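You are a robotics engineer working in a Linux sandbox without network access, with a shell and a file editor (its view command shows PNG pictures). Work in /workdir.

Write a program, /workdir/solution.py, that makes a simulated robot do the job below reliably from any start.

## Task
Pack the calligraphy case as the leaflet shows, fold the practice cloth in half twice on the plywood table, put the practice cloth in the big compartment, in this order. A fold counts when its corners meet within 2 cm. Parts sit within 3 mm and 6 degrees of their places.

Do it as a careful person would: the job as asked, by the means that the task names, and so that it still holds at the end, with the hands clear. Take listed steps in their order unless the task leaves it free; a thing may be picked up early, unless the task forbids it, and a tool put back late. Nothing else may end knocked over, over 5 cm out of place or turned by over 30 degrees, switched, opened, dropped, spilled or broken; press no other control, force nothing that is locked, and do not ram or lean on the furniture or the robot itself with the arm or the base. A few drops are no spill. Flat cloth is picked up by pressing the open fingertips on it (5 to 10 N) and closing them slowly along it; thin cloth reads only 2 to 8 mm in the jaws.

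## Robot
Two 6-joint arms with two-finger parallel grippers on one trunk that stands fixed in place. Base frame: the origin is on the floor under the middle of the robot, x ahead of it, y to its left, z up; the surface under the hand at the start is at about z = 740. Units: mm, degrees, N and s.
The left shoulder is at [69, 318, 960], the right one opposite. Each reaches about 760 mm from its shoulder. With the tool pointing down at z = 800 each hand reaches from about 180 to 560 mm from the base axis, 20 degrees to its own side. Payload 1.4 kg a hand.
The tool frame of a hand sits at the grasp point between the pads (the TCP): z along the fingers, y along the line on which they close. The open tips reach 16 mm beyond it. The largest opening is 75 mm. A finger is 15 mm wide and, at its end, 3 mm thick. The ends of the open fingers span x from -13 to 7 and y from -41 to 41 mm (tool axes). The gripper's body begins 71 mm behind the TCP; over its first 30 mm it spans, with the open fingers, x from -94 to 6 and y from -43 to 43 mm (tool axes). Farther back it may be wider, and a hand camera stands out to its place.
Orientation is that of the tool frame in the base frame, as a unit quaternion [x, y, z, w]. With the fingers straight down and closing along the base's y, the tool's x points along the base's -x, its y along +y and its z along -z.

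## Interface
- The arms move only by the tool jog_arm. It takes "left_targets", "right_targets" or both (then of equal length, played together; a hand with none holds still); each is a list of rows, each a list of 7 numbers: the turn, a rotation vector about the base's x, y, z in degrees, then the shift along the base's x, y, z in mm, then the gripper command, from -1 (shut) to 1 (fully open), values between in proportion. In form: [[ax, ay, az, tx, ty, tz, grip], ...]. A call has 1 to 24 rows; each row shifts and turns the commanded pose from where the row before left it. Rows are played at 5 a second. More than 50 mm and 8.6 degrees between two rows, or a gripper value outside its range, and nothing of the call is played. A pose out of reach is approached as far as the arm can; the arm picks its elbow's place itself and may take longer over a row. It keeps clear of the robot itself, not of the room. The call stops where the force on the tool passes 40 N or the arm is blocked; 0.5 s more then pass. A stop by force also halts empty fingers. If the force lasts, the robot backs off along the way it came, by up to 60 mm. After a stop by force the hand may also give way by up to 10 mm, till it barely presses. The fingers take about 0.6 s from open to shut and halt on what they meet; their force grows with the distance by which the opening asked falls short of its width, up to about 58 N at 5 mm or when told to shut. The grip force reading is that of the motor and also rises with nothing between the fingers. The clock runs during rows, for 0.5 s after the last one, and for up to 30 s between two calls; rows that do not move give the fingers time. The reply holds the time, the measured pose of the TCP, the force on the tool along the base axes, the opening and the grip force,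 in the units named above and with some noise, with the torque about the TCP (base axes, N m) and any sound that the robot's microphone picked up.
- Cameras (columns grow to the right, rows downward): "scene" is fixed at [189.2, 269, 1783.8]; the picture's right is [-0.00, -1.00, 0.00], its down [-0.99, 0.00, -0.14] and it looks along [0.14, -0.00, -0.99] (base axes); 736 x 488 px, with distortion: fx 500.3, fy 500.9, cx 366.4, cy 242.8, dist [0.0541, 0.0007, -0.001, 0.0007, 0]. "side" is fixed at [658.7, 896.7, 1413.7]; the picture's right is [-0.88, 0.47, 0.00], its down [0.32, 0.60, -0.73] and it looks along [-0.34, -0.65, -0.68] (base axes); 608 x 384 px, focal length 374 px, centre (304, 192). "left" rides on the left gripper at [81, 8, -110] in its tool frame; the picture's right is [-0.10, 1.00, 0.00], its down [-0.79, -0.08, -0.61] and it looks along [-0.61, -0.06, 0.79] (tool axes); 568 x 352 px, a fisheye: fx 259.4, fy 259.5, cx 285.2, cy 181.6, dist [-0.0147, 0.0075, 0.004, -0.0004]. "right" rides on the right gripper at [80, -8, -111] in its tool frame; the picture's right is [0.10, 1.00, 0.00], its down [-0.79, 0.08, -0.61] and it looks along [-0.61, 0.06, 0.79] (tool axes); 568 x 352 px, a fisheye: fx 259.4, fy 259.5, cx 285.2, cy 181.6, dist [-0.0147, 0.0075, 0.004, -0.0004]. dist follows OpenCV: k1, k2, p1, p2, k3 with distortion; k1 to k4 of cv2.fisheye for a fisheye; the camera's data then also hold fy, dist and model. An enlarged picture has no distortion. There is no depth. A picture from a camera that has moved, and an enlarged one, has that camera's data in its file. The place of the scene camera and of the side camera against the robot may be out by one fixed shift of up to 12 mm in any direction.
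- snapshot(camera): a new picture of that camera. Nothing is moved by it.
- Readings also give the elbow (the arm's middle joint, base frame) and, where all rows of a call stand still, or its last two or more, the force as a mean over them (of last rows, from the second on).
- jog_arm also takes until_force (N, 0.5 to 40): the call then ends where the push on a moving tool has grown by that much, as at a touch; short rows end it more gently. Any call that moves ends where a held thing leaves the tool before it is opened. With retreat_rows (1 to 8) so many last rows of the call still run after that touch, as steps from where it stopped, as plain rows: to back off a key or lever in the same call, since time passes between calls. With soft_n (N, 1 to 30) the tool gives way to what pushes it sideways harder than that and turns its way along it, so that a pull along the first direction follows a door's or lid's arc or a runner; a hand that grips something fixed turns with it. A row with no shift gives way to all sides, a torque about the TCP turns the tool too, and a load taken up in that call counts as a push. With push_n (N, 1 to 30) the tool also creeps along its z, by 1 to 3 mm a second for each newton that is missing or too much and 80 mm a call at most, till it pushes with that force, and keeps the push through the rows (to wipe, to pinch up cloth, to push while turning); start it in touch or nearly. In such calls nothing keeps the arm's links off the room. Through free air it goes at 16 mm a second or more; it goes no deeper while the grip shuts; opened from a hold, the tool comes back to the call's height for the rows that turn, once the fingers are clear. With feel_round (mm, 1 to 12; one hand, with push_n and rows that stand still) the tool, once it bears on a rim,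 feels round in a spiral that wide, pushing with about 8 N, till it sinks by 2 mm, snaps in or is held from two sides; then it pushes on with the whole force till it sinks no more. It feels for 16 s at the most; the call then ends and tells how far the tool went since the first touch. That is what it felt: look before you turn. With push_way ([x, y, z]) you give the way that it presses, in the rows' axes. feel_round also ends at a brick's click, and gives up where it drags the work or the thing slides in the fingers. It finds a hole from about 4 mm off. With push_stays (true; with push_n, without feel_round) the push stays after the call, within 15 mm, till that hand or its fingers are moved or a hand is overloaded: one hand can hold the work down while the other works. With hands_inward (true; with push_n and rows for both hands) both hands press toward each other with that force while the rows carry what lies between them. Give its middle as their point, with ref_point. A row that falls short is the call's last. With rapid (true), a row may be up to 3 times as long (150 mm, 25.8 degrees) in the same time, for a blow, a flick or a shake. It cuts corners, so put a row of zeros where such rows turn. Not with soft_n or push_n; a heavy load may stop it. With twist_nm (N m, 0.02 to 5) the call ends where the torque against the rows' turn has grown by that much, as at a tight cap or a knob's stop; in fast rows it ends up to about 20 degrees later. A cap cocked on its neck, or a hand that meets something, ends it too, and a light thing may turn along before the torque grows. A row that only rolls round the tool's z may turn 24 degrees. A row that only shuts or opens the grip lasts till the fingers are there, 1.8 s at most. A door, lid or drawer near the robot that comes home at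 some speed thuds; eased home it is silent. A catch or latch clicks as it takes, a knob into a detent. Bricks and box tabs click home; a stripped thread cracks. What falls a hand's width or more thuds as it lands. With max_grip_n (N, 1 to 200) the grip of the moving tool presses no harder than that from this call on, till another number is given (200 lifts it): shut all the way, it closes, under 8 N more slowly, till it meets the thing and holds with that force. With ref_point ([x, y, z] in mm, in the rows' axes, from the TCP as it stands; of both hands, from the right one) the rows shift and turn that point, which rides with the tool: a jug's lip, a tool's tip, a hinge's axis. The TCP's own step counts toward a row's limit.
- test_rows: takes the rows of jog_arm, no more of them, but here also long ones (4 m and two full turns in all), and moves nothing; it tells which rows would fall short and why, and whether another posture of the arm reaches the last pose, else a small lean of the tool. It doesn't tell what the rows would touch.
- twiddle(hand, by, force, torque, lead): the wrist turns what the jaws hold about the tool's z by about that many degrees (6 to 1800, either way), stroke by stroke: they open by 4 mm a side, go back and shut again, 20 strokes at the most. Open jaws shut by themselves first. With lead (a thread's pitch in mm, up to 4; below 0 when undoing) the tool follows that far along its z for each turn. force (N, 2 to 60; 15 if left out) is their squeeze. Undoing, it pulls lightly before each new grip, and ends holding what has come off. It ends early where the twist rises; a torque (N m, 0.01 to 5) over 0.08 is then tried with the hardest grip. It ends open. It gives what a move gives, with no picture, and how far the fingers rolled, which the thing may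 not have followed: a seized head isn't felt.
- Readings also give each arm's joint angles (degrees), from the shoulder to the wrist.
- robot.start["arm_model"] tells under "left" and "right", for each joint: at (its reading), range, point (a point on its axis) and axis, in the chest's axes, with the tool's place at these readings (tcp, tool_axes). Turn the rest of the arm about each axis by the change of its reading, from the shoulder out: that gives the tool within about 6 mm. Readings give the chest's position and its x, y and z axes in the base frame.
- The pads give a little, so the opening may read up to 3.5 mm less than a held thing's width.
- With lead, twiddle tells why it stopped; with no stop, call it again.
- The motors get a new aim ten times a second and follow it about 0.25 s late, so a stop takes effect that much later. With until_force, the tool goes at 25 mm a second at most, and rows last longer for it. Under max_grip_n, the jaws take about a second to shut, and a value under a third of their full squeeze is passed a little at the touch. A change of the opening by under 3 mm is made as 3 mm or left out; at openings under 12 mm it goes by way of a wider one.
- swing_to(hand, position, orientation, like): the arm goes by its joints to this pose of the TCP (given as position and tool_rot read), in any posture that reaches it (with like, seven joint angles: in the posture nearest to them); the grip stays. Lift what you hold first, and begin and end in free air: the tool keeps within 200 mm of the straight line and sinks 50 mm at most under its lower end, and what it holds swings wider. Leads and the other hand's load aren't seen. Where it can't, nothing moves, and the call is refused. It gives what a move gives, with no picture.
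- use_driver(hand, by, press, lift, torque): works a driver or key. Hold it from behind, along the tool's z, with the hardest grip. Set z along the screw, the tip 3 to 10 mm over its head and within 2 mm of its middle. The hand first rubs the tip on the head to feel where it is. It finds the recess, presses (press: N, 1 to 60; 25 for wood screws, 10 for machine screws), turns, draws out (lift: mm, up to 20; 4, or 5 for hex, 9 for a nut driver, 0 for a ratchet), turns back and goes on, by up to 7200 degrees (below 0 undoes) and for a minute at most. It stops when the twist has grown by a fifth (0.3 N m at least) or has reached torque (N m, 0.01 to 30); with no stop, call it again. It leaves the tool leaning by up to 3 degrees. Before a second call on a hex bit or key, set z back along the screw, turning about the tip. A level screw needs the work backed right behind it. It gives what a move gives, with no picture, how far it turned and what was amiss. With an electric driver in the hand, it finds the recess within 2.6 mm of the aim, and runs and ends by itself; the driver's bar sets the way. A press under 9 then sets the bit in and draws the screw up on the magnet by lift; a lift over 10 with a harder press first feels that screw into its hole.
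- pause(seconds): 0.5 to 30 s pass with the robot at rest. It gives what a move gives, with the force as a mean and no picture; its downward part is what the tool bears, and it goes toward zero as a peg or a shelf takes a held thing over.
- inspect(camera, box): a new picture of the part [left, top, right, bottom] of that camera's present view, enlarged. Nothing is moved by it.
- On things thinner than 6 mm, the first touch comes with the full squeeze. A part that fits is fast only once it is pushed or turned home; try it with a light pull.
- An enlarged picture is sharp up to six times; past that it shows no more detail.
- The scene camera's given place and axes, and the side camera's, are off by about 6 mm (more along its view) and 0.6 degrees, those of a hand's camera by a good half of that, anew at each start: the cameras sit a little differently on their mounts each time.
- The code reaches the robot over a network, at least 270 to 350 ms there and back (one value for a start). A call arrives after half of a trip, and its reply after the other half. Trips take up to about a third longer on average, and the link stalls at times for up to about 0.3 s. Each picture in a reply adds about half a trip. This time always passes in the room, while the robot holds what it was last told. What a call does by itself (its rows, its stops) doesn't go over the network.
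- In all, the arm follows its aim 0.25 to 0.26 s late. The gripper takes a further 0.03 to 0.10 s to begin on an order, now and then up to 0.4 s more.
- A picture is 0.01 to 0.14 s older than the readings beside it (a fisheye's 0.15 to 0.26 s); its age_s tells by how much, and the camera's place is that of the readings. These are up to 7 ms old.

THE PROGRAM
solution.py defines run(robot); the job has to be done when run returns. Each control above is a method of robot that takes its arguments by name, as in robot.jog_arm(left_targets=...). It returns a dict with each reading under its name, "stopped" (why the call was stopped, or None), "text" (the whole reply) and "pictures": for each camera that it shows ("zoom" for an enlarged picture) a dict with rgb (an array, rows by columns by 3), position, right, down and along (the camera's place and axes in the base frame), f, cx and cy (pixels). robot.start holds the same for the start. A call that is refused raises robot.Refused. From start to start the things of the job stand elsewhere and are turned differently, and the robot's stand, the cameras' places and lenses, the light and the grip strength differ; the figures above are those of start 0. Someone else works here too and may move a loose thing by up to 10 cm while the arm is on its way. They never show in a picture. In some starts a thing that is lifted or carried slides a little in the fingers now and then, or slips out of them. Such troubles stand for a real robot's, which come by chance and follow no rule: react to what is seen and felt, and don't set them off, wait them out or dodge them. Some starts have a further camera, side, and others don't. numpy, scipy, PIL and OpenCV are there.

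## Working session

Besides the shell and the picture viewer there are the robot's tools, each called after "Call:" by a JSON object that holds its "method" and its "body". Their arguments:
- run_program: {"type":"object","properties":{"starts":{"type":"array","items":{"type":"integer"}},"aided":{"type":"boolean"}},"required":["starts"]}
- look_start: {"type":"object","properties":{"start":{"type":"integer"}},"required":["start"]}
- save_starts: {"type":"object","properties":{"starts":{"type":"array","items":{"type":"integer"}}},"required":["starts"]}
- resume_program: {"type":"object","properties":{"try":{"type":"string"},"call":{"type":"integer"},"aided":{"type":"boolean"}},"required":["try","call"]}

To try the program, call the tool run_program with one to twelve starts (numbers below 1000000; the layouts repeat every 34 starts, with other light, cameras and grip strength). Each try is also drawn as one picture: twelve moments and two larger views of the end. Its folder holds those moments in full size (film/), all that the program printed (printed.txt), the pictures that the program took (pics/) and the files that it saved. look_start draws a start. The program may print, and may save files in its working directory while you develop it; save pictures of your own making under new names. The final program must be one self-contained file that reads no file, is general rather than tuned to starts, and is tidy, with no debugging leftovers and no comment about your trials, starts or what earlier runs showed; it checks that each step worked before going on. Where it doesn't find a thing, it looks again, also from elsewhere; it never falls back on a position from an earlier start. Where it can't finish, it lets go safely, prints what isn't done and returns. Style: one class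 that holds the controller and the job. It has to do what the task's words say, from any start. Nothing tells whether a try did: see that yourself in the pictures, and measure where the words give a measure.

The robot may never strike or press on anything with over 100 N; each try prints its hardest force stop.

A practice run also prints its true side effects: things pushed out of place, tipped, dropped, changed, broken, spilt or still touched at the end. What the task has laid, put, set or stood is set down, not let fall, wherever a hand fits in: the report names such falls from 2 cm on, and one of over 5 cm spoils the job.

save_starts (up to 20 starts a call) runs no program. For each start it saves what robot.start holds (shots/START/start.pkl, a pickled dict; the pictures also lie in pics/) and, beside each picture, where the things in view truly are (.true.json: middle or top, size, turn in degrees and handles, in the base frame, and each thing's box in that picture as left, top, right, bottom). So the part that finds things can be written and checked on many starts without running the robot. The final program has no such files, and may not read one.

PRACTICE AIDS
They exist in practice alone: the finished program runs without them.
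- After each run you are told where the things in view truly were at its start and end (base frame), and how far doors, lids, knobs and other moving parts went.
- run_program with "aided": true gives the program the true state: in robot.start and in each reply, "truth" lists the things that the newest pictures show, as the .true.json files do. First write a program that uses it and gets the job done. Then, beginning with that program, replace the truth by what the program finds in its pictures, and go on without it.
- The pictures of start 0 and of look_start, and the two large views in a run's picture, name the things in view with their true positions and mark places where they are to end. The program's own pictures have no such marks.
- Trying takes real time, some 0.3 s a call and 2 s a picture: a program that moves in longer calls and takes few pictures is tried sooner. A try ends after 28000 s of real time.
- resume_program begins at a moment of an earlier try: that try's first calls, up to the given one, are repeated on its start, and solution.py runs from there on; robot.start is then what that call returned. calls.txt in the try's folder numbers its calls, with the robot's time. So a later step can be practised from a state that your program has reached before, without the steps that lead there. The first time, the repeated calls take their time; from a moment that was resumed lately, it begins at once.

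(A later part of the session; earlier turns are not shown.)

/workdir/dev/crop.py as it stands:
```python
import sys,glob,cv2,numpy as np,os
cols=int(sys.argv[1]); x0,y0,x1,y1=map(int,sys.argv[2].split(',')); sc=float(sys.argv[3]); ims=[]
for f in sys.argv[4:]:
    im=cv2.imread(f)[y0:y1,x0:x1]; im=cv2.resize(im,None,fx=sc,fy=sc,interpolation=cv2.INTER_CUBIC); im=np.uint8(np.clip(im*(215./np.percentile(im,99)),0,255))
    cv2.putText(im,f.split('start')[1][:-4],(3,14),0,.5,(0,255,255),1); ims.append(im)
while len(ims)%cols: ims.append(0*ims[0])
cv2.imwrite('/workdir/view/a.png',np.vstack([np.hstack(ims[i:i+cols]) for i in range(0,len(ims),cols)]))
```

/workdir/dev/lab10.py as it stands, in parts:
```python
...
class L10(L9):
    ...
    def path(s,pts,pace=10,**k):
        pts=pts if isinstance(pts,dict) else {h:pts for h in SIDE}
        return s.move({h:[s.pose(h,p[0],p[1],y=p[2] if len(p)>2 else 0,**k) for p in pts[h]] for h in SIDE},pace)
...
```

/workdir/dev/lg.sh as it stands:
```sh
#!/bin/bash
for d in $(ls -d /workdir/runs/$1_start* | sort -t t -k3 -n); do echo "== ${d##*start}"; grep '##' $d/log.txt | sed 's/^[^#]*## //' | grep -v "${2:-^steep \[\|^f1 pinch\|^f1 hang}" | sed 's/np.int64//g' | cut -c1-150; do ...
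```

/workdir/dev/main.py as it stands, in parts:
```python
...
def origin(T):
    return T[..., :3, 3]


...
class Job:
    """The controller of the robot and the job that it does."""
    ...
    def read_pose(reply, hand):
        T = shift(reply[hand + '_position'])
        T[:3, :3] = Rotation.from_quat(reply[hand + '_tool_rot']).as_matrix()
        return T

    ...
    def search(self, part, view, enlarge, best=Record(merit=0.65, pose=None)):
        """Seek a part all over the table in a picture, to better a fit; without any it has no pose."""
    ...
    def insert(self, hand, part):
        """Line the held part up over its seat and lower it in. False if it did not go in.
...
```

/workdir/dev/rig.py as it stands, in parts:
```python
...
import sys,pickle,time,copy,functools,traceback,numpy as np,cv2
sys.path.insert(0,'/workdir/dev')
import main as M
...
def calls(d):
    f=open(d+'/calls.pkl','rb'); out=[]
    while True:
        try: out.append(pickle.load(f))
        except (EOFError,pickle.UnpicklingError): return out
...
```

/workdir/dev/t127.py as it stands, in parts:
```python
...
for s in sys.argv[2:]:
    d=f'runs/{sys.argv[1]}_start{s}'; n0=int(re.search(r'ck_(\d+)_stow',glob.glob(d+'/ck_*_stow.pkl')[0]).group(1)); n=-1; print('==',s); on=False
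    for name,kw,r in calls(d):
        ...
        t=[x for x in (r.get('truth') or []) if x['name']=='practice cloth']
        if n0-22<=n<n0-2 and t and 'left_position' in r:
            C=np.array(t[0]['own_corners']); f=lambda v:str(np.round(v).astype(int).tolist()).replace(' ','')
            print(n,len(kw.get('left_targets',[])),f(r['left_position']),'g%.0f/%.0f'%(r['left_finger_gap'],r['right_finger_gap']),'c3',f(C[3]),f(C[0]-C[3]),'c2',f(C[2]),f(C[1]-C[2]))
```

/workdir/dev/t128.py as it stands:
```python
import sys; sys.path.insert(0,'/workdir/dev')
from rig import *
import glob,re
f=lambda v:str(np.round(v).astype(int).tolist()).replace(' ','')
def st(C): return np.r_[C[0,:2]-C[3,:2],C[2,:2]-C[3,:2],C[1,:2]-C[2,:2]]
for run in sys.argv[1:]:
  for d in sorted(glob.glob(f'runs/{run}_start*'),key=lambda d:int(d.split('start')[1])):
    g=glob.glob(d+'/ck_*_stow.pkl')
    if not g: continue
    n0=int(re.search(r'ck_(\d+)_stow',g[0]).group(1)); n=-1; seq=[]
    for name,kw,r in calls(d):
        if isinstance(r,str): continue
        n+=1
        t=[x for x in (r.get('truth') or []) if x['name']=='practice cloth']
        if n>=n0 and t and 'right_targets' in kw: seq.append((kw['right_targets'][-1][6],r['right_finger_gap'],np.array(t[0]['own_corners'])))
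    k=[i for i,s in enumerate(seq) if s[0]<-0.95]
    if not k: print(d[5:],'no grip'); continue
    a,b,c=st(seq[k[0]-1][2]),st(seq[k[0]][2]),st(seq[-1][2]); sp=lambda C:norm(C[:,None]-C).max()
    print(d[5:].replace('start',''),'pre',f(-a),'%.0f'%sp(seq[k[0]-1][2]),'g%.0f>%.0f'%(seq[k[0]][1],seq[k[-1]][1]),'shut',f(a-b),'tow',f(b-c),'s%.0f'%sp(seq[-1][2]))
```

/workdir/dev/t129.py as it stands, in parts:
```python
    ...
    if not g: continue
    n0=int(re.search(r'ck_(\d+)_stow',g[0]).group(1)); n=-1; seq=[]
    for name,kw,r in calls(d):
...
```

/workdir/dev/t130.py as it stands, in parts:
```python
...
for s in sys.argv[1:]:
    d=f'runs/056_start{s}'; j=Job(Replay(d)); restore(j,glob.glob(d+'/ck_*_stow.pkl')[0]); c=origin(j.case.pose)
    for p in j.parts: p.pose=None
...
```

Call:
{"method": "run_program", "body": {"starts": [17,51,85,43,77,105,37,41,42,81,130,61], "aided": true}}

```text
start 17: the program ran to its end; ended at 253 s after 120 calls; force stops 0; side effects: none; picture: runs/057_start17/film.png
truly, at the start (base frame, mm): beige writing brush middle [363.0, 478.0, 764.0], turned -90.0 degrees; brass paperweight middle [217.0, 557.0, 756.0], turned 1.0 degrees; brown writing brush middle [363.0, 438.0, 764.0], turned -90.0 degrees; brass paperweight middle [444.0, 543.0, 758.0], turned -52.0 degrees; ink stone middle [251.0, 355.0, 760.0], turned -90.0 degrees; black ink bottle middle [436.0, 393.0, 782.0], turned -90.0 degrees; stone seal middle [583.0, 363.0, 750.0], turned -168.0 degrees; seal paste pot middle [505.0, 297.0, 758.0], turned 97.0 degrees; ink stone cover middle [358.0, 355.0, 757.0], turned -90.0 degrees; paste pot cover middle [498.0, 417.0, 763.0], turned -90.0 degrees; practice cloth middle [364.0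, 119.0, 741.0], its own corners [[190.0, 264.0, 741.0], [187.0, -10.0, 741.0], [530.0, -18.0, 741.0], [533.0, 255.0, 741.0]], 100% lying open; plywood table top [548.0, 105.0, 740.0], turned 90.0 degrees; big compartment top [348.0, -145.0, 744.0], turned -90.0 degrees; calligraphy parts board middle [363.0, 425.0, 750.0], turned -90.0 degrees; calligraphy case middle [348.0, -240.0, 753.0], turned -90.0 degrees; calligraphy leaflet middle [648.0, 43.0, 873.0], turned -94.0 degrees
truly, at the end (base frame, mm): beige writing brush middle [363.0, 478.0, 764.0], turned -90.0 degrees; brass paperweight middle [217.0, 557.0, 756.0], turned 1.0 degrees; brown writing brush middle [363.0, 438.0, 764.0], turned -90.0 degrees; brass paperweight middle [444.0, 543.0, 758.0], turned -52.0 degrees; ink stone middle [251.0, 355.0, 760.0], turned -90.0 degrees; black ink bottle middle [436.0, 393.0, 782.0], turned -90.0 degrees; stone seal middle [583.0, 363.0, 750.0], turned -168.0 degrees; seal paste pot middle [505.0, 297.0, 758.0], turned 97.0 degrees; ink stone cover middle [358.0, 355.0, 757.0], turned -90.0 degrees; paste pot cover middle [498.0, 417.0, 763.0], turned -90.0 degrees; practice cloth middle [344.0, -143.0, 749.0], its own corners [[253.0, -82.0, 750.0], [263.0, -84.0, 745.0], [263.0, -80.0, 747.0], [268.0, -78.0, 748.0]], 27% lying open; plywood table top [548.0, 105.0, 740.0], turned 90.0 degrees; big compartment top [348.0, -145.0, 744.0], turned -90.0 degrees; blue letter tile middle [388.0, -589.0, 780.0], turned -90.0 degrees; letter rail middle [321.0, -652.0, 759.0], turned -90.0 degrees; orange letter tile middle [388.0, -631.0, 780.0], turned -90.0 degrees
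[  0     0] ## V [60, 40, 22]

start 51: the program ran to its end; ended at 266 s after 126 calls; force stops 0; side effects: none; picture: runs/057_start51/film.png
truly, at the start (base frame, mm): beige writing brush middle [363.0, 478.0, 764.0], turned -90.0 degrees; brass paperweight middle [217.0, 557.0, 756.0], turned 1.0 degrees; brown writing brush middle [363.0, 438.0, 764.0], turned -90.0 degrees; brass paperweight middle [444.0, 543.0, 758.0], turned -52.0 degrees; ink stone middle [251.0, 355.0, 760.0], turned -90.0 degrees; black ink bottle middle [436.0, 393.0, 782.0], turned -90.0 degrees; stone seal middle [583.0, 363.0, 750.0], turned -168.0 degrees; seal paste pot middle [505.0, 297.0, 758.0], turned 97.0 degrees; ink stone cover middle [358.0, 355.0, 757.0], turned -90.0 degrees; paste pot cover middle [498.0, 417.0, 763.0], turned -90.0 degrees; practice cloth middle [364.0, 119.0, 741.0], its own corners [[190.0, 264.0, 741.0], [187.0, -10.0, 741.0], [530.0, -18.0, 741.0], [533.0, 255.0, 741.0]], 100% lying open; plywood table top [548.0, 105.0, 740.0], turned 90.0 degrees; big compartment top [348.0, -145.0, 744.0], turned -90.0 degrees; calligraphy parts board middle [363.0, 425.0, 750.0], turned -90.0 degrees; calligraphy case middle [348.0, -240.0, 753.0], turned -90.0 degrees; calligraphy leaflet middle [648.0, 43.0, 873.0], turned -94.0 degrees
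truly, at the end (base frame, mm): beige writing brush middle [363.0, 478.0, 764.0], turned -90.0 degrees; brass paperweight middle [217.0, 557.0, 756.0], turned 1.0 degrees; brown writing brush middle [363.0, 438.0, 764.0], turned -90.0 degrees; brass paperweight middle [444.0, 543.0, 758.0], turned -52.0 degrees; ink stone middle [251.0, 355.0, 760.0], turned -90.0 degrees; black ink bottle middle [436.0, 393.0, 782.0], turned -90.0 degrees; stone seal middle [583.0, 363.0, 750.0], turned -168.0 degrees; seal paste pot middle [505.0, 297.0, 758.0], turned 97.0 degrees; ink stone cover middle [358.0, 355.0, 757.0], turned -90.0 degrees; paste pot cover middle [498.0, 417.0, 763.0], turned -90.0 degrees; practice cloth middle [344.0, -141.0, 749.0], its own corners [[251.0, -78.0, 749.0], [265.0, -80.0, 745.0], [265.0, -75.0, 747.0], [264.0, -82.0, 748.0]], 27% lying open; plywood table top [548.0, 105.0, 740.0], turned 90.0 degrees; big compartment top [348.0, -145.0, 744.0], turned -90.0 degrees; blue letter tile middle [388.0, -589.0, 780.0], turned -90.0 degrees; letter rail middle [321.0, -652.0, 759.0], turned -90.0 degrees; orange letter tile middle [388.0, -631.0, 780.0], turned -90.0 degrees
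[  0     0] ## V [60, 40, 16]

start 85: the program ran to its end; ended at 264 s after 135 calls; force stops 0; side effects: none; picture: runs/057_start85/film.png
truly, at the start (base frame, mm): beige writing brush middle [363.0, 478.0, 764.0], turned -90.0 degrees; brass paperweight middle [217.0, 557.0, 756.0], turned 1.0 degrees; brown writing brush middle [363.0, 438.0, 764.0], turned -90.0 degrees; brass paperweight middle [444.0, 543.0, 758.0], turned -52.0 degrees; ink stone middle [251.0, 355.0, 760.0], turned -90.0 degrees; black ink bottle middle [436.0, 393.0, 782.0], turned -90.0 degrees; stone seal middle [583.0, 363.0, 750.0], turned -168.0 degrees; seal paste pot middle [505.0, 297.0, 758.0], turned 97.0 degrees; ink stone cover middle [358.0, 355.0, 757.0], turned -90.0 degrees; paste pot cover middle [498.0, 417.0, 763.0], turned -90.0 degrees; practice cloth middle [364.0, 119.0, 741.0], its own corners [[190.0, 264.0, 741.0], [187.0, -10.0, 741.0], [530.0, -18.0, 741.0], [533.0, 255.0, 741.0]], 100% lying open; plywood table top [548.0, 105.0, 740.0], turned 90.0 degrees; big compartment top [348.0, -145.0, 744.0], turned -90.0 degrees; calligraphy parts board middle [363.0, 425.0, 750.0], turned -90.0 degrees; calligraphy case middle [348.0, -240.0, 753.0], turned -90.0 degrees; calligraphy leaflet middle [648.0, 43.0, 873.0], turned -94.0 degrees
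truly, at the end (base frame, mm): beige writing brush middle [363.0, 478.0, 764.0], turned -90.0 degrees; brass paperweight middle [217.0, 557.0, 756.0], turned 1.0 degrees; brown writing brush middle [363.0, 438.0, 764.0], turned -90.0 degrees; brass paperweight middle [444.0, 543.0, 758.0], turned -52.0 degrees; ink stone middle [251.0, 355.0, 760.0], turned -90.0 degrees; black ink bottle middle [436.0, 393.0, 782.0], turned -90.0 degrees; stone seal middle [583.0, 363.0, 750.0], turned -168.0 degrees; seal paste pot middle [505.0, 297.0, 758.0], turned 97.0 degrees; ink stone cover middle [358.0, 355.0, 757.0], turned -90.0 degrees; paste pot cover middle [498.0, 417.0, 763.0], turned -90.0 degrees; practice cloth middle [345.0, -145.0, 749.0], its own corners [[252.0, -81.0, 748.0], [266.0, -82.0, 745.0], [268.0, -79.0, 746.0], [270.0, -76.0, 748.0]], 28% lying open; plywood table top [548.0, 105.0, 740.0], turned 90.0 degrees; big compartment top [348.0, -145.0, 744.0], turned -90.0 degrees; blue letter tile middle [388.0, -589.0, 780.0], turned -90.0 degrees; letter rail middle [321.0, -652.0, 759.0], turned -90.0 degrees; orange letter tile middle [388.0, -631.0, 780.0], turned -90.0 degrees
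[  0     0] ## V [46, 44, 13]

start 43: the program ran to its end; ended at 273 s after 129 calls; force stops 0; side effects: none; picture: runs/057_start43/film.png
truly, at the start (base frame, mm): beige writing brush middle [363.0, 428.0, 764.0], turned -90.0 degrees; brass paperweight middle [225.0, 402.0, 758.0], turned -7.0 degrees; brown writing brush middle [363.0, 388.0, 764.0], turned -90.0 degrees; brass paperweight middle [457.0, 497.0, 758.0], turned -165.0 degrees; ink stone middle [220.0, 279.0, 760.0], turned 148.0 degrees; black ink bottle middle [436.0, 343.0, 782.0], turned -90.0 degrees; stone seal middle [519.0, 240.0, 768.0], turned -171.0 degrees; seal paste pot middle [539.0, 435.0, 757.0], turned -144.0 degrees; ink stone cover middle [358.0, 305.0, 757.0], turned -90.0 degrees; paste pot cover middle [339.0, 525.0, 754.0], turned 172.0 degrees; practice cloth middle [364.0, 70.0, 741.0], its own corners [[190.0, 214.0, 741.0], [187.0, -60.0, 741.0], [530.0, -68.0, 741.0], [533.0, 205.0, 741.0]], 100% lying open; plywood table top [548.0, 55.0, 740.0], turned 90.0 degrees; big compartment top [348.0, -195.0, 744.0], turned -90.0 degrees; calligraphy parts board middle [363.0, 375.0, 750.0], turned -90.0 degrees; calligraphy case middle [348.0, -290.0, 753.0], turned -90.0 degrees; calligraphy leaflet middle [658.0, 52.0, 873.0], turned -88.0 degrees
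truly, at the end (base frame, mm): beige writing brush middle [363.0, 428.0, 764.0], turned -90.0 degrees; brass paperweight middle [225.0, 402.0, 758.0], turned -7.0 degrees; brown writing brush middle [363.0, 388.0, 764.0], turned -90.0 degrees; brass paperweight middle [457.0, 497.0, 758.0], turned -165.0 degrees; ink stone middle [220.0, 279.0, 760.0], turned 148.0 degrees; black ink bottle middle [436.0, 343.0, 782.0], turned -90.0 degrees; stone seal middle [519.0, 240.0, 768.0], turned -171.0 degrees; seal paste pot middle [539.0, 435.0, 757.0], turned -144.0 degrees; ink stone cover middle [358.0, 305.0, 757.0], turned -90.0 degrees; paste pot cover middle [339.0, 525.0, 754.0], turned 172.0 degrees; practice cloth middle [347.0, -197.0, 750.0], its own corners [[252.0, -144.0, 745.0], [275.0, -123.0, 745.0], [275.0, -121.0, 747.0], [277.0, -131.0, 748.0]], 27% lying open; plywood table top [548.0, 55.0, 740.0], turned 90.0 degrees; big compartment top [348.0, -195.0, 744.0], turned -90.0 degrees; blue letter tile middle [388.0, -639.0, 780.0], turned -90.0 degrees; orange letter tile middle [388.0, -681.0, 780.0], turned -90.0 degrees; letter rail middle [321.0, -702.0, 759.0], turned -90.0 degrees
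[  0     0] ## V [53, 42, 17]

start 77: the program ran to its end; ended at 268 s after 127 calls; force stops 0; side effects: none; picture: runs/057_start77/film.png
truly, at the start (base frame, mm): beige writing brush middle [363.0, 428.0, 764.0], turned -90.0 degrees; brass paperweight middle [225.0, 402.0, 758.0], turned -7.0 degrees; brown writing brush middle [363.0, 388.0, 764.0], turned -90.0 degrees; brass paperweight middle [457.0, 497.0, 758.0], turned -165.0 degrees; ink stone middle [220.0, 279.0, 760.0], turned 148.0 degrees; black ink bottle middle [436.0, 343.0, 782.0], turned -90.0 degrees; stone seal middle [519.0, 240.0, 768.0], turned -171.0 degrees; seal paste pot middle [539.0, 435.0, 757.0], turned -144.0 degrees; ink stone cover middle [358.0, 305.0, 757.0], turned -90.0 degrees; paste pot cover middle [339.0, 525.0, 754.0], turned 172.0 degrees; practice cloth middle [364.0, 69.0, 741.0], its own corners [[190.0, 214.0, 741.0], [187.0, -60.0, 741.0], [530.0, -68.0, 741.0], [533.0, 205.0, 741.0]], 100% lying open; plywood table top [548.0, 55.0, 740.0], turned 90.0 degrees; big compartment top [348.0, -195.0, 744.0], turned -90.0 degrees; calligraphy parts board middle [363.0, 375.0, 750.0], turned -90.0 degrees; calligraphy leaflet middle [658.0, 52.0, 873.0], turned -88.0 degrees; calligraphy case middle [348.0, -290.0, 753.0], turned -90.0 degrees
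truly, at the end (base frame, mm): beige writing brush middle [363.0, 428.0, 764.0], turned -90.0 degrees; brass paperweight middle [225.0, 402.0, 758.0], turned -7.0 degrees; brown writing brush middle [363.0, 388.0, 764.0], turned -90.0 degrees; brass paperweight middle [457.0, 497.0, 758.0], turned -165.0 degrees; ink stone middle [220.0, 279.0, 760.0], turned 148.0 degrees; black ink bottle middle [436.0, 343.0, 782.0], turned -90.0 degrees; stone seal middle [519.0, 240.0, 768.0], turned -171.0 degrees; seal paste pot middle [539.0, 435.0, 757.0], turned -144.0 degrees; ink stone cover middle [358.0, 305.0, 757.0], turned -90.0 degrees; paste pot cover middle [339.0, 525.0, 754.0], turned 172.0 degrees; practice cloth middle [346.0, -195.0, 749.0], its own corners [[253.0, -132.0, 748.0], [267.0, -133.0, 745.0], [268.0, -129.0, 746.0], [269.0, -128.0, 748.0]], 28% lying open; plywood table top [548.0, 55.0, 740.0], turned 90.0 degrees; big compartment top [348.0, -195.0, 744.0], turned -90.0 degrees; blue letter tile middle [388.0, -639.0, 780.0], turned -90.0 degrees; letter rail middle [321.0, -702.0, 759.0], turned -90.0 degrees; orange letter tile middle [388.0, -681.0, 780.0], turned -90.0 degrees
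[  0     0] ## V [60, 40, 22]

start 105: the program ran to its end; ended at 280 s after 133 calls; force stops 0; side effects: none; picture: runs/057_start105/film.png
truly, at the start (base frame, mm): beige writing brush middle [413.0, 528.0, 764.0], turned -90.0 degrees; brass paperweight middle [498.0, 610.0, 749.0], turned -85.0 degrees; brown writing brush middle [413.0, 488.0, 764.0], turned -90.0 degrees; brass paperweight middle [529.0, 567.0, 758.0], turned -81.0 degrees; ink stone middle [238.0, 375.0, 758.0], turned -5.0 degrees; black ink bottle middle [486.0, 443.0, 782.0], turned -90.0 degrees; stone seal middle [558.0, 520.0, 777.0], turned 13.0 degrees; seal paste pot middle [512.0, 383.0, 760.0], turned 121.0 degrees; ink stone cover middle [408.0, 405.0, 757.0], turned -90.0 degrees; paste pot cover middle [548.0, 467.0, 763.0], turned -90.0 degrees; practice cloth middle [414.0, 169.0, 741.0], its own corners [[240.0, 314.0, 741.0], [237.0, 40.0, 741.0], [580.0, 32.0, 741.0], [583.0, 305.0, 741.0]], 100% lying open; plywood table top [598.0, 155.0, 740.0], turned 90.0 degrees; big compartment top [398.0, -95.0, 744.0], turned -90.0 degrees; calligraphy parts board middle [413.0, 475.0, 750.0], turned -90.0 degrees; calligraphy case middle [398.0, -190.0, 753.0], turned -90.0 degrees
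truly, at the end (base frame, mm): beige writing brush middle [413.0, 528.0, 764.0], turned -90.0 degrees; brass paperweight middle [498.0, 610.0, 749.0], turned -85.0 degrees; brown writing brush middle [413.0, 488.0, 764.0], turned -90.0 degrees; brass paperweight middle [529.0, 567.0, 758.0], turned -81.0 degrees; ink stone middle [238.0, 375.0, 758.0], turned -5.0 degrees; black ink bottle middle [486.0, 443.0, 782.0], turned -90.0 degrees; stone seal middle [558.0, 520.0, 777.0], turned 13.0 degrees; seal paste pot middle [512.0, 383.0, 760.0], turned 121.0 degrees; ink stone cover middle [408.0, 405.0, 757.0], turned -90.0 degrees; paste pot cover middle [548.0, 467.0, 763.0], turned -90.0 degrees; practice cloth middle [391.0, -92.0, 749.0], its own corners [[302.0, -26.0, 749.0], [310.0, -32.0, 745.0], [308.0, -30.0, 747.0], [319.0, -22.0, 748.0]], 27% lying open; plywood table top [598.0, 155.0, 740.0], turned 90.0 degrees; big compartment top [398.0, -95.0, 744.0], turned -90.0 degrees; letter rail middle [371.0, -602.0, 759.0], turned -90.0 degrees; blue letter tile middle [438.0, -539.0, 780.0], turned -90.0 degrees; orange letter tile middle [438.0, -581.0, 780.0], turned -90.0 degrees
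[  0     0] ## V [60, 40, 16]

start 37: the program ran to its end; ended at 275 s after 137 calls; force stops 0; side effects: none; picture: runs/057_start37/film.png
truly, at the start (base frame, mm): beige writing brush middle [413.0, 528.0, 764.0], turned -90.0 degrees; brass paperweight middle [498.0, 610.0, 749.0], turned -85.0 degrees; brown writing brush middle [413.0, 488.0, 764.0], turned -90.0 degrees; brass paperweight middle [529.0, 567.0, 758.0], turned -81.0 degrees; ink stone middle [238.0, 375.0, 758.0], turned -5.0 degrees; black ink bottle middle [486.0, 443.0, 782.0], turned -90.0 degrees; stone seal middle [558.0, 520.0, 777.0], turned 13.0 degrees; seal paste pot middle [512.0, 383.0, 760.0], turned 121.0 degrees; ink stone cover middle [408.0, 405.0, 757.0], turned -90.0 degrees; paste pot cover middle [548.0, 467.0, 763.0], turned -90.0 degrees; practice cloth middle [414.0, 170.0, 741.0], its own corners [[240.0, 314.0, 741.0], [237.0, 40.0, 741.0], [580.0, 32.0, 741.0], [583.0, 305.0, 741.0]], 100% lying open; plywood table top [598.0, 155.0, 740.0], turned 90.0 degrees; big compartment top [398.0, -95.0, 744.0], turned -90.0 degrees; calligraphy parts board middle [413.0, 475.0, 750.0], turned -90.0 degrees; calligraphy case middle [398.0, -190.0, 753.0], turned -90.0 degrees
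truly, at the end (base frame, mm): beige writing brush middle [413.0, 528.0, 764.0], turned -90.0 degrees; brass paperweight middle [498.0, 610.0, 749.0], turned -85.0 degrees; brown writing brush middle [413.0, 488.0, 764.0], turned -90.0 degrees; brass paperweight middle [529.0, 567.0, 758.0], turned -81.0 degrees; ink stone middle [238.0, 375.0, 758.0], turned -5.0 degrees; black ink bottle middle [486.0, 443.0, 782.0], turned -90.0 degrees; stone seal middle [558.0, 520.0, 777.0], turned 13.0 degrees; seal paste pot middle [512.0, 383.0, 760.0], turned 121.0 degrees; ink stone cover middle [408.0, 405.0, 757.0], turned -90.0 degrees; paste pot cover middle [548.0, 467.0, 763.0], turned -90.0 degrees; practice cloth middle [391.0, -93.0, 749.0], its own corners [[302.0, -29.0, 749.0], [309.0, -34.0, 745.0], [307.0, -33.0, 747.0], [317.0, -27.0, 748.0]], 27% lying open; plywood table top [598.0, 155.0, 740.0], turned 90.0 degrees; big compartment top [398.0, -95.0, 744.0], turned -90.0 degrees; letter rail middle [371.0, -602.0, 759.0], turned -90.0 degrees; blue letter tile middle [438.0, -539.0, 780.0], turned -90.0 degrees; orange letter tile middle [438.0, -581.0, 780.0], turned -90.0 degrees
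[  0     0] ## V [46, 44, 13]

start 41: the program ran to its end; ended at 255 s after 123 calls; force stops 0; side effects: none; picture: runs/057_start41/film.png
truly, at the start (base frame, mm): beige writing brush middle [363.0, 628.0, 764.0], turned -90.0 degrees; brass paperweight middle [305.0, 709.0, 755.0], turned -52.0 degrees; brown writing brush middle [363.0, 588.0, 764.0], turned -90.0 degrees; brass paperweight middle [456.0, 691.0, 758.0], turned 75.0 degrees; ink stone middle [218.0, 499.0, 760.0], turned -15.0 degrees; black ink bottle middle [436.0, 543.0, 782.0], turned -90.0 degrees; stone seal middle [288.0, 439.0, 768.0], turned -169.0 degrees; seal paste pot middle [496.0, 491.0, 760.0], turned -90.0 degrees; ink stone cover middle [358.0, 505.0, 757.0], turned -90.0 degrees; paste pot cover middle [498.0, 567.0, 763.0], turned -90.0 degrees; practice cloth middle [365.0, 269.0, 741.0], its own corners [[190.0, 412.0, 741.0], [190.0, 139.0, 741.0], [531.0, 132.0, 744.0], [533.0, 405.0, 741.0]], 100% lying open; plywood table top [548.0, 255.0, 740.0], turned 90.0 degrees; big compartment top [348.0, 5.0, 744.0], turned -90.0 degrees; calligraphy case middle [348.0, -90.0, 753.0], turned -90.0 degrees; calligraphy parts board middle [363.0, 575.0, 750.0], turned -90.0 degrees; calligraphy leaflet middle [622.0, 135.0, 873.0], turned -100.0 degrees
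truly, at the end (base frame, mm): beige writing brush middle [363.0, 628.0, 764.0], turned -90.0 degrees; brass paperweight middle [305.0, 709.0, 755.0], turned -52.0 degrees; brown writing brush middle [363.0, 588.0, 764.0], turned -90.0 degrees; brass paperweight middle [456.0, 691.0, 758.0], turned 75.0 degrees; ink stone middle [218.0, 499.0, 760.0], turned -15.0 degrees; black ink bottle middle [436.0, 543.0, 782.0], turned -90.0 degrees; stone seal middle [288.0, 441.0, 768.0], turned -174.0 degrees; seal paste pot middle [496.0, 491.0, 760.0], turned -90.0 degrees; ink stone cover middle [358.0, 505.0, 757.0], turned -90.0 degrees; paste pot cover middle [498.0, 567.0, 763.0], turned -90.0 degrees; practice cloth middle [350.0, 11.0, 749.0], its own corners [[259.0, 75.0, 749.0], [272.0, 73.0, 745.0], [271.0, 76.0, 747.0], [273.0, 79.0, 748.0]], 27% lying open; plywood table top [548.0, 255.0, 740.0], turned 90.0 degrees; big compartment top [348.0, 5.0, 744.0], turned -90.0 degrees; letter rail middle [321.0, -502.0, 759.0], turned -90.0 degrees; red letter tile middle [388.0, -523.0, 780.0], turned -90.0 degrees; orange letter tile middle [388.0, -481.0, 780.0], turned -90.0 degrees
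[  0     0] ## V [53, 42, 17]

start 42: the program ran to its end; ended at 282 s after 135 calls; force stops 0; side effects: none; picture: runs/057_start42/film.png
truly, at the start (base frame, mm): beige writing brush middle [416.0, 511.0, 764.0], turned -91.0 degrees; brass paperweight middle [309.0, 628.0, 749.0], turned -150.0 degrees; brown writing brush middle [415.0, 471.0, 764.0], turned -91.0 degrees; brass paperweight middle [468.0, 607.0, 748.0], turned 84.0 degrees; ink stone middle [241.0, 368.0, 758.0], turned 178.0 degrees; black ink bottle middle [488.0, 426.0, 782.0], turned -90.0 degrees; stone seal middle [301.0, 382.0, 777.0], turned 105.0 degrees; seal paste pot middle [561.0, 360.0, 760.0], turned -113.0 degrees; ink stone cover middle [410.0, 388.0, 757.0], turned -90.0 degrees; paste pot cover middle [257.0, 462.0, 763.0], turned -46.0 degrees; practice cloth middle [414.0, 169.0, 741.0], its own corners [[240.0, 314.0, 741.0], [237.0, 40.0, 741.0], [580.0, 32.0, 741.0], [583.0, 305.0, 741.0]], 100% lying open; plywood table top [598.0, 155.0, 740.0], turned 90.0 degrees; big compartment top [398.0, -95.0, 744.0], turned -90.0 degrees; calligraphy parts board middle [415.0, 458.0, 750.0], turned -90.0 degrees; calligraphy case middle [398.0, -190.0, 753.0], turned -90.0 degrees
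truly, at the end (base frame, mm): beige writing brush middle [416.0, 511.0, 764.0], turned -91.0 degrees; brass paperweight middle [309.0, 628.0, 749.0], turned -150.0 degrees; brown writing brush middle [415.0, 471.0, 764.0], turned -91.0 degrees; brass paperweight middle [468.0, 607.0, 748.0], turned 84.0 degrees; ink stone middle [241.0, 368.0, 758.0], turned 178.0 degrees; black ink bottle middle [488.0, 426.0, 782.0], turned -90.0 degrees; stone seal middle [300.0, 383.0, 777.0], turned 104.0 degrees; seal paste pot middle [561.0, 360.0, 760.0], turned -113.0 degrees; ink stone cover middle [410.0, 388.0, 757.0], turned -90.0 degrees; paste pot cover middle [257.0, 462.0, 763.0], turned -46.0 degrees; practice cloth middle [394.0, -88.0, 749.0], its own corners [[299.0, -29.0, 749.0], [317.0, -27.0, 745.0], [314.0, -24.0, 747.0], [313.0, -27.0, 748.0]], 27% lying open; plywood table top [598.0, 155.0, 740.0], turned 90.0 degrees; big compartment top [398.0, -95.0, 744.0], turned -90.0 degrees; letter rail middle [371.0, -602.0, 759.0], turned -90.0 degrees; blue letter tile middle [438.0, -539.0, 780.0], turned -90.0 degrees; orange letter tile middle [438.0, -581.0, 780.0], turned -90.0 degrees
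[  0     0] ## V [60, 40, 22]

start 81: the program ran to its end; ended at 289 s after 137 calls; force stops 0; side effects: none; picture: runs/057_start81/film.png
truly, at the start (base frame, mm): beige writing brush middle [411.0, 567.0, 764.0], turned -91.0 degrees; brass paperweight middle [252.0, 634.0, 758.0], turned -110.0 degrees; brown writing brush middle [411.0, 527.0, 764.0], turned -91.0 degrees; brass paperweight middle [453.0, 649.0, 756.0], turned -2.0 degrees; ink stone middle [297.0, 446.0, 760.0], turned -91.0 degrees; black ink bottle middle [522.0, 686.0, 756.0], turned 1.0 degrees; stone seal middle [288.0, 383.0, 768.0], turned 176.0 degrees; seal paste pot middle [564.0, 438.0, 760.0], turned -158.0 degrees; ink stone cover middle [404.0, 445.0, 757.0], turned -91.0 degrees; paste pot cover middle [545.0, 504.0, 763.0], turned -91.0 degrees; practice cloth middle [414.0, 219.0, 741.0], its own corners [[240.0, 364.0, 741.0], [237.0, 90.0, 741.0], [580.0, 82.0, 741.0], [583.0, 355.0, 741.0]], 100% lying open; plywood table top [598.0, 205.0, 740.0], turned 90.0 degrees; big compartment top [398.0, -45.0, 744.0], turned -90.0 degrees; calligraphy case middle [398.0, -140.0, 753.0], turned -90.0 degrees; calligraphy parts board middle [410.0, 515.0, 750.0], turned -91.0 degrees
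truly, at the end (base frame, mm): beige writing brush middle [411.0, 567.0, 764.0], turned -91.0 degrees; brass paperweight middle [252.0, 634.0, 758.0], turned -110.0 degrees; brown writing brush middle [411.0, 527.0, 764.0], turned -91.0 degrees; brass paperweight middle [453.0, 649.0, 756.0], turned -2.0 degrees; ink stone middle [297.0, 446.0, 760.0], turned -91.0 degrees; black ink bottle middle [522.0, 686.0, 756.0], turned 1.0 degrees; stone seal middle [288.0, 383.0, 768.0], turned 176.0 degrees; seal paste pot middle [564.0, 438.0, 760.0], turned -158.0 degrees; ink stone cover middle [404.0, 445.0, 757.0], turned -91.0 degrees; paste pot cover middle [545.0, 504.0, 763.0], turned -91.0 degrees; practice cloth middle [395.0, -44.0, 750.0], its own corners [[307.0, 26.0, 747.0], [316.0, 17.0, 745.0], [316.0, 19.0, 747.0], [316.0, 3.0, 748.0]], 27% lying open; plywood table top [598.0, 205.0, 740.0], turned 90.0 degrees; big compartment top [398.0, -45.0, 744.0], turned -90.0 degrees; letter rail middle [371.0, -552.0, 759.0], turned -90.0 degrees; orange letter tile middle [438.0, -531.0, 780.0], turned -90.0 degrees; blue letter tile middle [438.0, -489.0, 780.0], turned -90.0 degrees
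[  0     0] ## V [60, 40, 16]

start 130: the program ran to its end; ended at 247 s after 123 calls; force stops 0; side effects: none; picture: runs/057_start130/film.png
truly, at the start (base frame, mm): beige writing brush middle [363.0, 478.0, 764.0], turned -90.0 degrees; brass paperweight middle [225.0, 569.0, 754.0], turned 58.0 degrees; brown writing brush middle [363.0, 438.0, 764.0], turned -90.0 degrees; brass paperweight middle [401.0, 564.0, 755.0], turned -30.0 degrees; ink stone middle [218.0, 324.0, 760.0], turned -111.0 degrees; black ink bottle middle [332.0, 604.0, 756.0], turned 176.0 degrees; stone seal middle [352.0, 288.0, 768.0], turned 156.0 degrees; seal paste pot middle [455.0, 315.0, 760.0], turned 109.0 degrees; ink stone cover middle [535.0, 493.0, 756.0], turned -102.0 degrees; paste pot cover middle [498.0, 417.0, 763.0], turned -90.0 degrees; practice cloth middle [364.0, 119.0, 741.0], its own corners [[190.0, 264.0, 741.0], [187.0, -10.0, 741.0], [530.0, -18.0, 741.0], [533.0, 255.0, 741.0]], 100% lying open; plywood table top [548.0, 105.0, 740.0], turned 90.0 degrees; big compartment top [348.0, -145.0, 744.0], turned -90.0 degrees; calligraphy parts board middle [363.0, 425.0, 750.0], turned -90.0 degrees; calligraphy case middle [348.0, -240.0, 753.0], turned -90.0 degrees; calligraphy leaflet middle [658.0, -14.0, 873.0], turned -86.0 degrees
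truly, at the end (base frame, mm): beige writing brush middle [363.0, 478.0, 764.0], turned -90.0 degrees; brass paperweight middle [225.0, 569.0, 754.0], turned 58.0 degrees; brown writing brush middle [363.0, 438.0, 764.0], turned -90.0 degrees; brass paperweight middle [401.0, 564.0, 755.0], turned -30.0 degrees; ink stone middle [218.0, 324.0, 760.0], turned -111.0 degrees; black ink bottle middle [332.0, 604.0, 756.0], turned 176.0 degrees; stone seal middle [352.0, 288.0, 768.0], turned 156.0 degrees; seal paste pot middle [455.0, 315.0, 760.0], turned 109.0 degrees; ink stone cover middle [535.0, 493.0, 756.0], turned -102.0 degrees; paste pot cover middle [498.0, 417.0, 763.0], turned -90.0 degrees; practice cloth middle [346.0, -145.0, 749.0], its own corners [[253.0, -84.0, 750.0], [270.0, -83.0, 745.0], [268.0, -80.0, 747.0], [268.0, -79.0, 748.0]], 28% lying open; plywood table top [548.0, 105.0, 740.0], turned 90.0 degrees; big compartment top [348.0, -145.0, 744.0], turned -90.0 degrees; blue letter tile middle [388.0, -589.0, 780.0], turned -90.0 degrees; letter rail middle [321.0, -652.0, 759.0], turned -90.0 degrees; orange letter tile middle [388.0, -631.0, 780.0], turned -90.0 degrees
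[  0     0] ## V [46, 44, 13]

start 61: the program ran to its end; ended at 277 s after 126 calls; force stops 0; side effects: none; picture: runs/057_start61/film.png
truly, at the start (base frame, mm): beige writing brush middle [413.0, 528.0, 764.0], turned -90.0 degrees; brass paperweight middle [301.0, 617.0, 754.0], turned 60.0 degrees; brown writing brush middle [413.0, 488.0, 764.0], turned -90.0 degrees; brass paperweight middle [427.0, 614.0, 749.0], turned -99.0 degrees; ink stone middle [269.0, 385.0, 760.0], turned -180.0 degrees; black ink bottle middle [514.0, 624.0, 773.0], turned 153.0 degrees; stone seal middle [322.0, 402.0, 777.0], turned -134.0 degrees; seal paste pot middle [546.0, 391.0, 760.0], turned -90.0 degrees; ink stone cover middle [398.0, 382.0, 757.0], turned 161.0 degrees; paste pot cover middle [548.0, 467.0, 763.0], turned -90.0 degrees; practice cloth middle [414.0, 170.0, 741.0], its own corners [[240.0, 314.0, 741.0], [237.0, 40.0, 741.0], [580.0, 32.0, 741.0], [583.0, 305.0, 741.0]], 100% lying open; plywood table top [598.0, 155.0, 740.0], turned 90.0 degrees; big compartment top [398.0, -95.0, 744.0], turned -90.0 degrees; calligraphy parts board middle [413.0, 475.0, 750.0], turned -90.0 degrees; calligraphy case middle [398.0, -190.0, 753.0], turned -90.0 degrees
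truly, at the end (base frame, mm): beige writing brush middle [413.0, 528.0, 764.0], turned -90.0 degrees; brass paperweight middle [301.0, 617.0, 754.0], turned 60.0 degrees; brown writing brush middle [413.0, 488.0, 764.0], turned -90.0 degrees; brass paperweight middle [427.0, 614.0, 749.0], turned -99.0 degrees; ink stone middle [269.0, 385.0, 760.0], turned -179.0 degrees; black ink bottle middle [514.0, 624.0, 773.0], turned 153.0 degrees; stone seal middle [308.0, 434.0, 759.0], turned -149.0 degrees; seal paste pot middle [546.0, 391.0, 760.0], turned -90.0 degrees; ink stone cover middle [442.0, 412.0, 757.0], turned 159.0 degrees; paste pot cover middle [548.0, 467.0, 763.0], turned -90.0 degrees; practice cloth middle [389.0, -92.0, 749.0], its own corners [[295.0, -30.0, 748.0], [315.0, -28.0, 745.0], [315.0, -25.0, 747.0], [309.0, -27.0, 748.0]], 28% lying open; plywood table top [598.0, 155.0, 740.0], turned 90.0 degrees; big compartment top [398.0, -95.0, 744.0], turned -90.0 degrees; letter rail middle [371.0, -602.0, 759.0], turned -90.0 degrees; blue letter tile middle [438.0, -539.0, 780.0], turned -90.0 degrees; calligraphy parts board middle [413.0, 475.0, 750.0], turned -90.0 degrees
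[  0     0] ## V [53, 42, 17]
```

```bash
cd /workdir; python dev/t128.py 057; dev/lg.sh 057 '^o\|^S\|^C\|^sc\|^ang' | paste -sd' ' | sed 's/== /\n/g' | tr -s ' ' | cut -c1-300
```

```text
057_17 pre [13,-1,4,0,1,5] 13 g3>3 shut [0,2,1,1,-1,0] tow [2,3,0,1,0,-1] s16
057_37 pre [11,-5,12,5,-2,0] 13 g3>3 shut [0,1,-1,0,0,0] tow [4,6,-1,1,0,1] s15
057_41 pre [13,-1,4,3,-1,4] 13 g3>3 shut [-1,0,-1,0,0,0] tow [2,5,-1,0,0,-1] s15
057_42 pre [10,-6,-2,-10,-2,5] 15 g3>3 shut [1,2,0,3,0,0] tow [3,6,1,4,-1,-2] s19
057_43 pre [10,-8,0,-11,1,5] 13 g3>3 shut [12,24,1,-1,-1,0] tow [3,-3,1,2,0,-3] s33
057_51 pre [8,-13,-2,-11,0,6] 15 g3>2 shut [0,0,1,0,0,0] tow [5,9,0,4,0,-1] s15
057_61 pre [11,-2,-7,-5,0,2] 18 g3>3 shut [1,1,0,0,1,1] tow [2,4,1,3,-1,0] s21
057_77 pre [14,-2,2,0,0,3] 14 g3>3 shut [-1,0,-1,0,1,0] tow [3,6,0,1,0,1] s16
057_81 pre [8,-28,1,-16,-1,2] 29 g4>4 shut [0,0,0,0,1,0] tow [1,5,-1,0,0,0] s25
057_85 pre [17,1,2,1,3,3] 17 g3>3 shut [0,0,0,1,0,-1] tow [1,4,0,1,-1,1] s19
057_105 pre [12,-6,11,5,-3,2] 14 g3>3 shut [0,1,0,1,0,0] tow [5,9,0,2,1,0] s17
057_130 pre [13,1,0,0,-1,2] 15 g3>3 shut [1,1,0,0,0,1] tow [1,3,0,1,-1,0] s18

17 P 2 x-1.5g22 x1.0g20 True f1 [1,6] [1,6] 
37 P 4 x-2.5g22 x1.0g24 True f1 [9,0] [-2,0] 
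41 P 2 x-2.0g22 x1.0g20 True f1 [0,5] [-1,4] 
42 P 4 x-1.0g22 x1.0g21 True f1 [2,5] [-3,5] 
43 P 2 x-2.0g22 x1.0g21 True f1 [1,5] [1,6] 
51 P 3 x-1.5g23 x1.5g21 True f1 [3,6] [0,6] 
61 P 3 x-1.0g22 x1.5g20 True f1 [3,3] [1,3] 
77 P 3 x-1.0g22 x2.0g21 True f1 [3,4] [1,3] 
81 P 4 x-1.5g22 x1.5g21 True f1 [5,2] [-1,3] 
85 P 4 x-1.0g23 x0.5g21 True f1 [5,3] [3,3] 
105 P 4 x-2.0g22 x2.0g23 True f1 [7,2] [-2,2] 
130 P 2 x-1.0g23 x1.5g21 True f1 [6,3] [-1,3]
```

```bash
cd /workdir; cat > dev/t131.py <<'E'
import sys; sys.path.insert(0,'/workdir/dev')
from rig import *
import glob,re
f=lambda v:str(np.round(v).astype(int).tolist()).replace(' ','')
for s in sys.argv[2:]:
    d=f'runs/{sys.argv[1]}_start{s}'; n0=int(re.search(r'ck_(\d+)_stow',glob.glob(d+'/ck_*_stow.pkl')[0]).group(1)); n=-1; L=[]
    for name,kw,r in calls(d):
        if isinstance(r,str): continue
        n+=1
        t=[x for x in (r.get('truth') or []) if x['name']=='practice cloth']
        if n<n0 and t and 'left_targets' in kw: L.append((kw['left_targets'][-1][6],r,np.array(t[0]['own_corners'])))
    k=max(i for i,l in enumerate(L) if l[0]<-0.95); p0=np.array(L[k-1][1]['left_position']); out=[]
    for g,r,C in L[k-4:k+3]:
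        T=Job.read_pose(r,'left'); out.append(f(origin(T)-p0)+f(C[0]-C[3]))
    T=Job.read_pose(L[k-1][1],'left'); print(s,'z',f(T[:3,2]*100),'x',f(T[:3,0]*100),*out)
E
python dev/t131.py 054 17 43 51 77 81 85 31 65; echo; python dev/t131.py 055 17 43 51 77 81 85 31 65; echo;  python dev/t131.py 052 17 43 51 77 85
```

```text
17 z [52,1,-86] x [-9,100,-4] [56,45,51][6,10,1] [16,-6,10][8,-5,2] [5,-5,-2][4,-9,1] [0,0,0][5,-9,1] [1,-2,7][4,-8,1] [1,-2,8][6,-4,1] [-12,1,108][6,-4,1]
43 z [50,3,-87] x [-1,100,3] [60,126,53][-8,57,23] [53,50,46][5,5,0] [15,1,8][5,-6,1] [0,0,0][6,-7,1] [0,0,4][6,-7,1] [0,0,6][6,-3,1] [-13,3,106][6,-3,1]
51 z [53,9,-85] x [-12,99,3] [70,125,60][-5,57,25] [57,48,51][5,9,1] [13,-1,7][9,-3,1] [0,0,0][8,-6,2] [0,-1,5][8,-5,2] [0,-1,6][9,-1,2] [-13,-1,107][9,-1,2]
77 z [50,2,-87] x [0,100,3] [63,129,57][-5,51,23] [54,50,48][2,3,0] [15,-1,9][3,-7,1] [0,0,0][5,-7,2] [1,-2,5][4,-6,2] [1,-1,7][5,-3,2] [-12,1,108][5,-3,2]
81 z [66,-10,-74] x [4,99,-11] [74,123,63][1,50,22] [61,45,51][5,6,0] [21,-3,11][4,-8,0] [0,0,0][3,-9,1] [1,-1,7][3,-9,1] [1,0,6][5,-4,2] [-15,4,106][5,-4,2]
85 z [53,-8,-84] x [-3,99,-12] [72,118,61][4,37,19] [56,42,48][4,3,1] [14,-5,7][5,-7,1] [0,0,0][5,-8,2] [1,-1,5][5,-7,2] [1,-1,6][6,-4,2] [-11,4,106][6,-4,2]
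31 z [65,12,-75] x [-5,99,12] [71,116,62][8,49,12] [60,45,52][16,13,0] [21,0,13][17,-1,0] [0,0,0][15,-6,1] [-1,0,4][16,-6,1] [-1,0,4][16,-2,0] [-18,-3,102][16,-2,0]
65 z [66,2,-75] x [2,100,4] [69,121,59][2,61,22] [61,44,52][12,10,0] [20,0,12][15,0,0] [0,0,0][13,-6,1] [1,-2,6][13,-6,1] [0,0,6][14,-3,1] [-16,0,105][14,-2,1]

17 z [53,10,-84] x [-14,99,3] [61,45,50][11,14,0] [17,-3,8][13,-8,2] [9,-3,-4][8,-19,-1] [0,0,0][10,-13,1] [1,-3,8][10,-12,1] [0,-1,9][11,-8,2] [-13,0,108][11,-8,2]
43 z [48,21,-85] x [-8,98,19] [59,47,49][8,11,0] [20,-3,9][9,-6,2] [12,-3,-5][8,-11,0] [0,0,0][7,-11,1] [1,-3,7][7,-10,1] [1,-3,7][8,-7,1] [-11,-4,105][8,-7,1]
51 z [52,18,-84] x [-17,98,10] [63,46,52][9,14,0] [18,-3,9][12,-4,1] [8,-5,-3][9,-10,0] [0,0,0][9,-9,1] [1,-2,6][8,-8,1] [1,-3,7][10,-4,1] [-11,-4,109][10,-4,1]
77 z [48,20,-85] x [-8,98,18] [60,48,51][10,12,0] [19,-4,9][11,-1,0] [10,-1,-7][9,-6,1] [0,0,0][8,-6,1] [1,-1,5][9,-6,1] [1,-1,6][11,-2,1] [-10,-4,105][11,-2,1]
81 z [66,7,-75] x [-7,100,2] [66,54,54][9,12,0] [24,-1,13][10,-6,0] [13,1,2][7,-11,1] [0,0,0][6,-12,0] [2,-2,8][7,-12,0] [2,-2,8][9,-7,1] [-14,-1,107][9,-7,1]
85 z [53,9,-85] x [-12,99,3] [66,46,52][9,11,0] [20,-2,8][12,-5,2] [16,0,-1][10,-10,1] [0,0,0][8,-12,2] [2,-1,6][8,-12,2] [1,0,7][10,-5,2] [-10,2,107][10,-5,2]
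31 z [65,-6,-75] x [6,100,-2] [72,116,58][2,57,22] [62,46,50][11,9,0] [21,2,11][11,-2,2] [0,0,0][9,-8,2] [0,0,6][9,-8,2] [-1,2,5][11,-3,2] [-18,5,105][12,-2,2]
65 z [66,1,-75] x [2,100,4] [72,116,59][3,50,15] [61,46,50][8,12,0] [20,-1,11][13,-1,1] [0,0,0][11,-4,1] [1,-2,5][12,-5,0] [1,-2,5][12,-2,1] [-15,1,102][12,-2,1]

17 z [52,10,-85] x [-12,99,5] [75,127,60][-2,62,26] [57,52,48][8,7,0] [9,5,6][12,-1,1] [0,0,0][13,-3,1] [2,-2,6][12,-3,1] [1,-1,7][13,0,1] [-9,0,108][13,0,1]
43 z [49,4,-87] x [0,100,4] [63,127,53][0,51,24] [51,52,45][5,3,0] [7,4,6][7,-5,1] [0,0,0][7,-5,2] [1,-1,6][7,-6,2] [1,0,6][9,-3,2] [-11,4,105][9,-3,2]
51 z [52,10,-85] x [-11,99,5] [73,128,61][-1,51,21] [57,52,50][6,7,1] [10,4,8][10,-4,2] [0,0,0][10,-7,2] [1,-2,7][10,-6,2] [1,-1,7][11,-2,3] [-9,-1,107][11,-2,3]
77 z [49,3,-87] x [1,100,5] [64,132,53][-11,66,22] [53,54,46][8,8,0] [8,4,6][9,-1,1] [0,0,0][10,-2,1] [0,0,4][10,-2,1] [0,0,6][11,0,1] [-12,3,106][11,0,1]
85 z [52,10,-85] x [-10,99,5] [79,123,61][0,55,26] [56,48,47][7,10,0] [9,5,6][12,-1,0] [0,0,0][14,-2,1] [2,0,6][14,-2,1] [1,0,7][13,0,1] [-10,2,108][13,0,1]
```

```bash
cd /workdir; python dev/crop.py 4 130,60,610,430 1.0 $(for s in 17 37 41 42 61 81 85 130; do ls runs/057_start$s/x*_cloth.png | sed -n 2p; done)
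```

```text
(no output)
```

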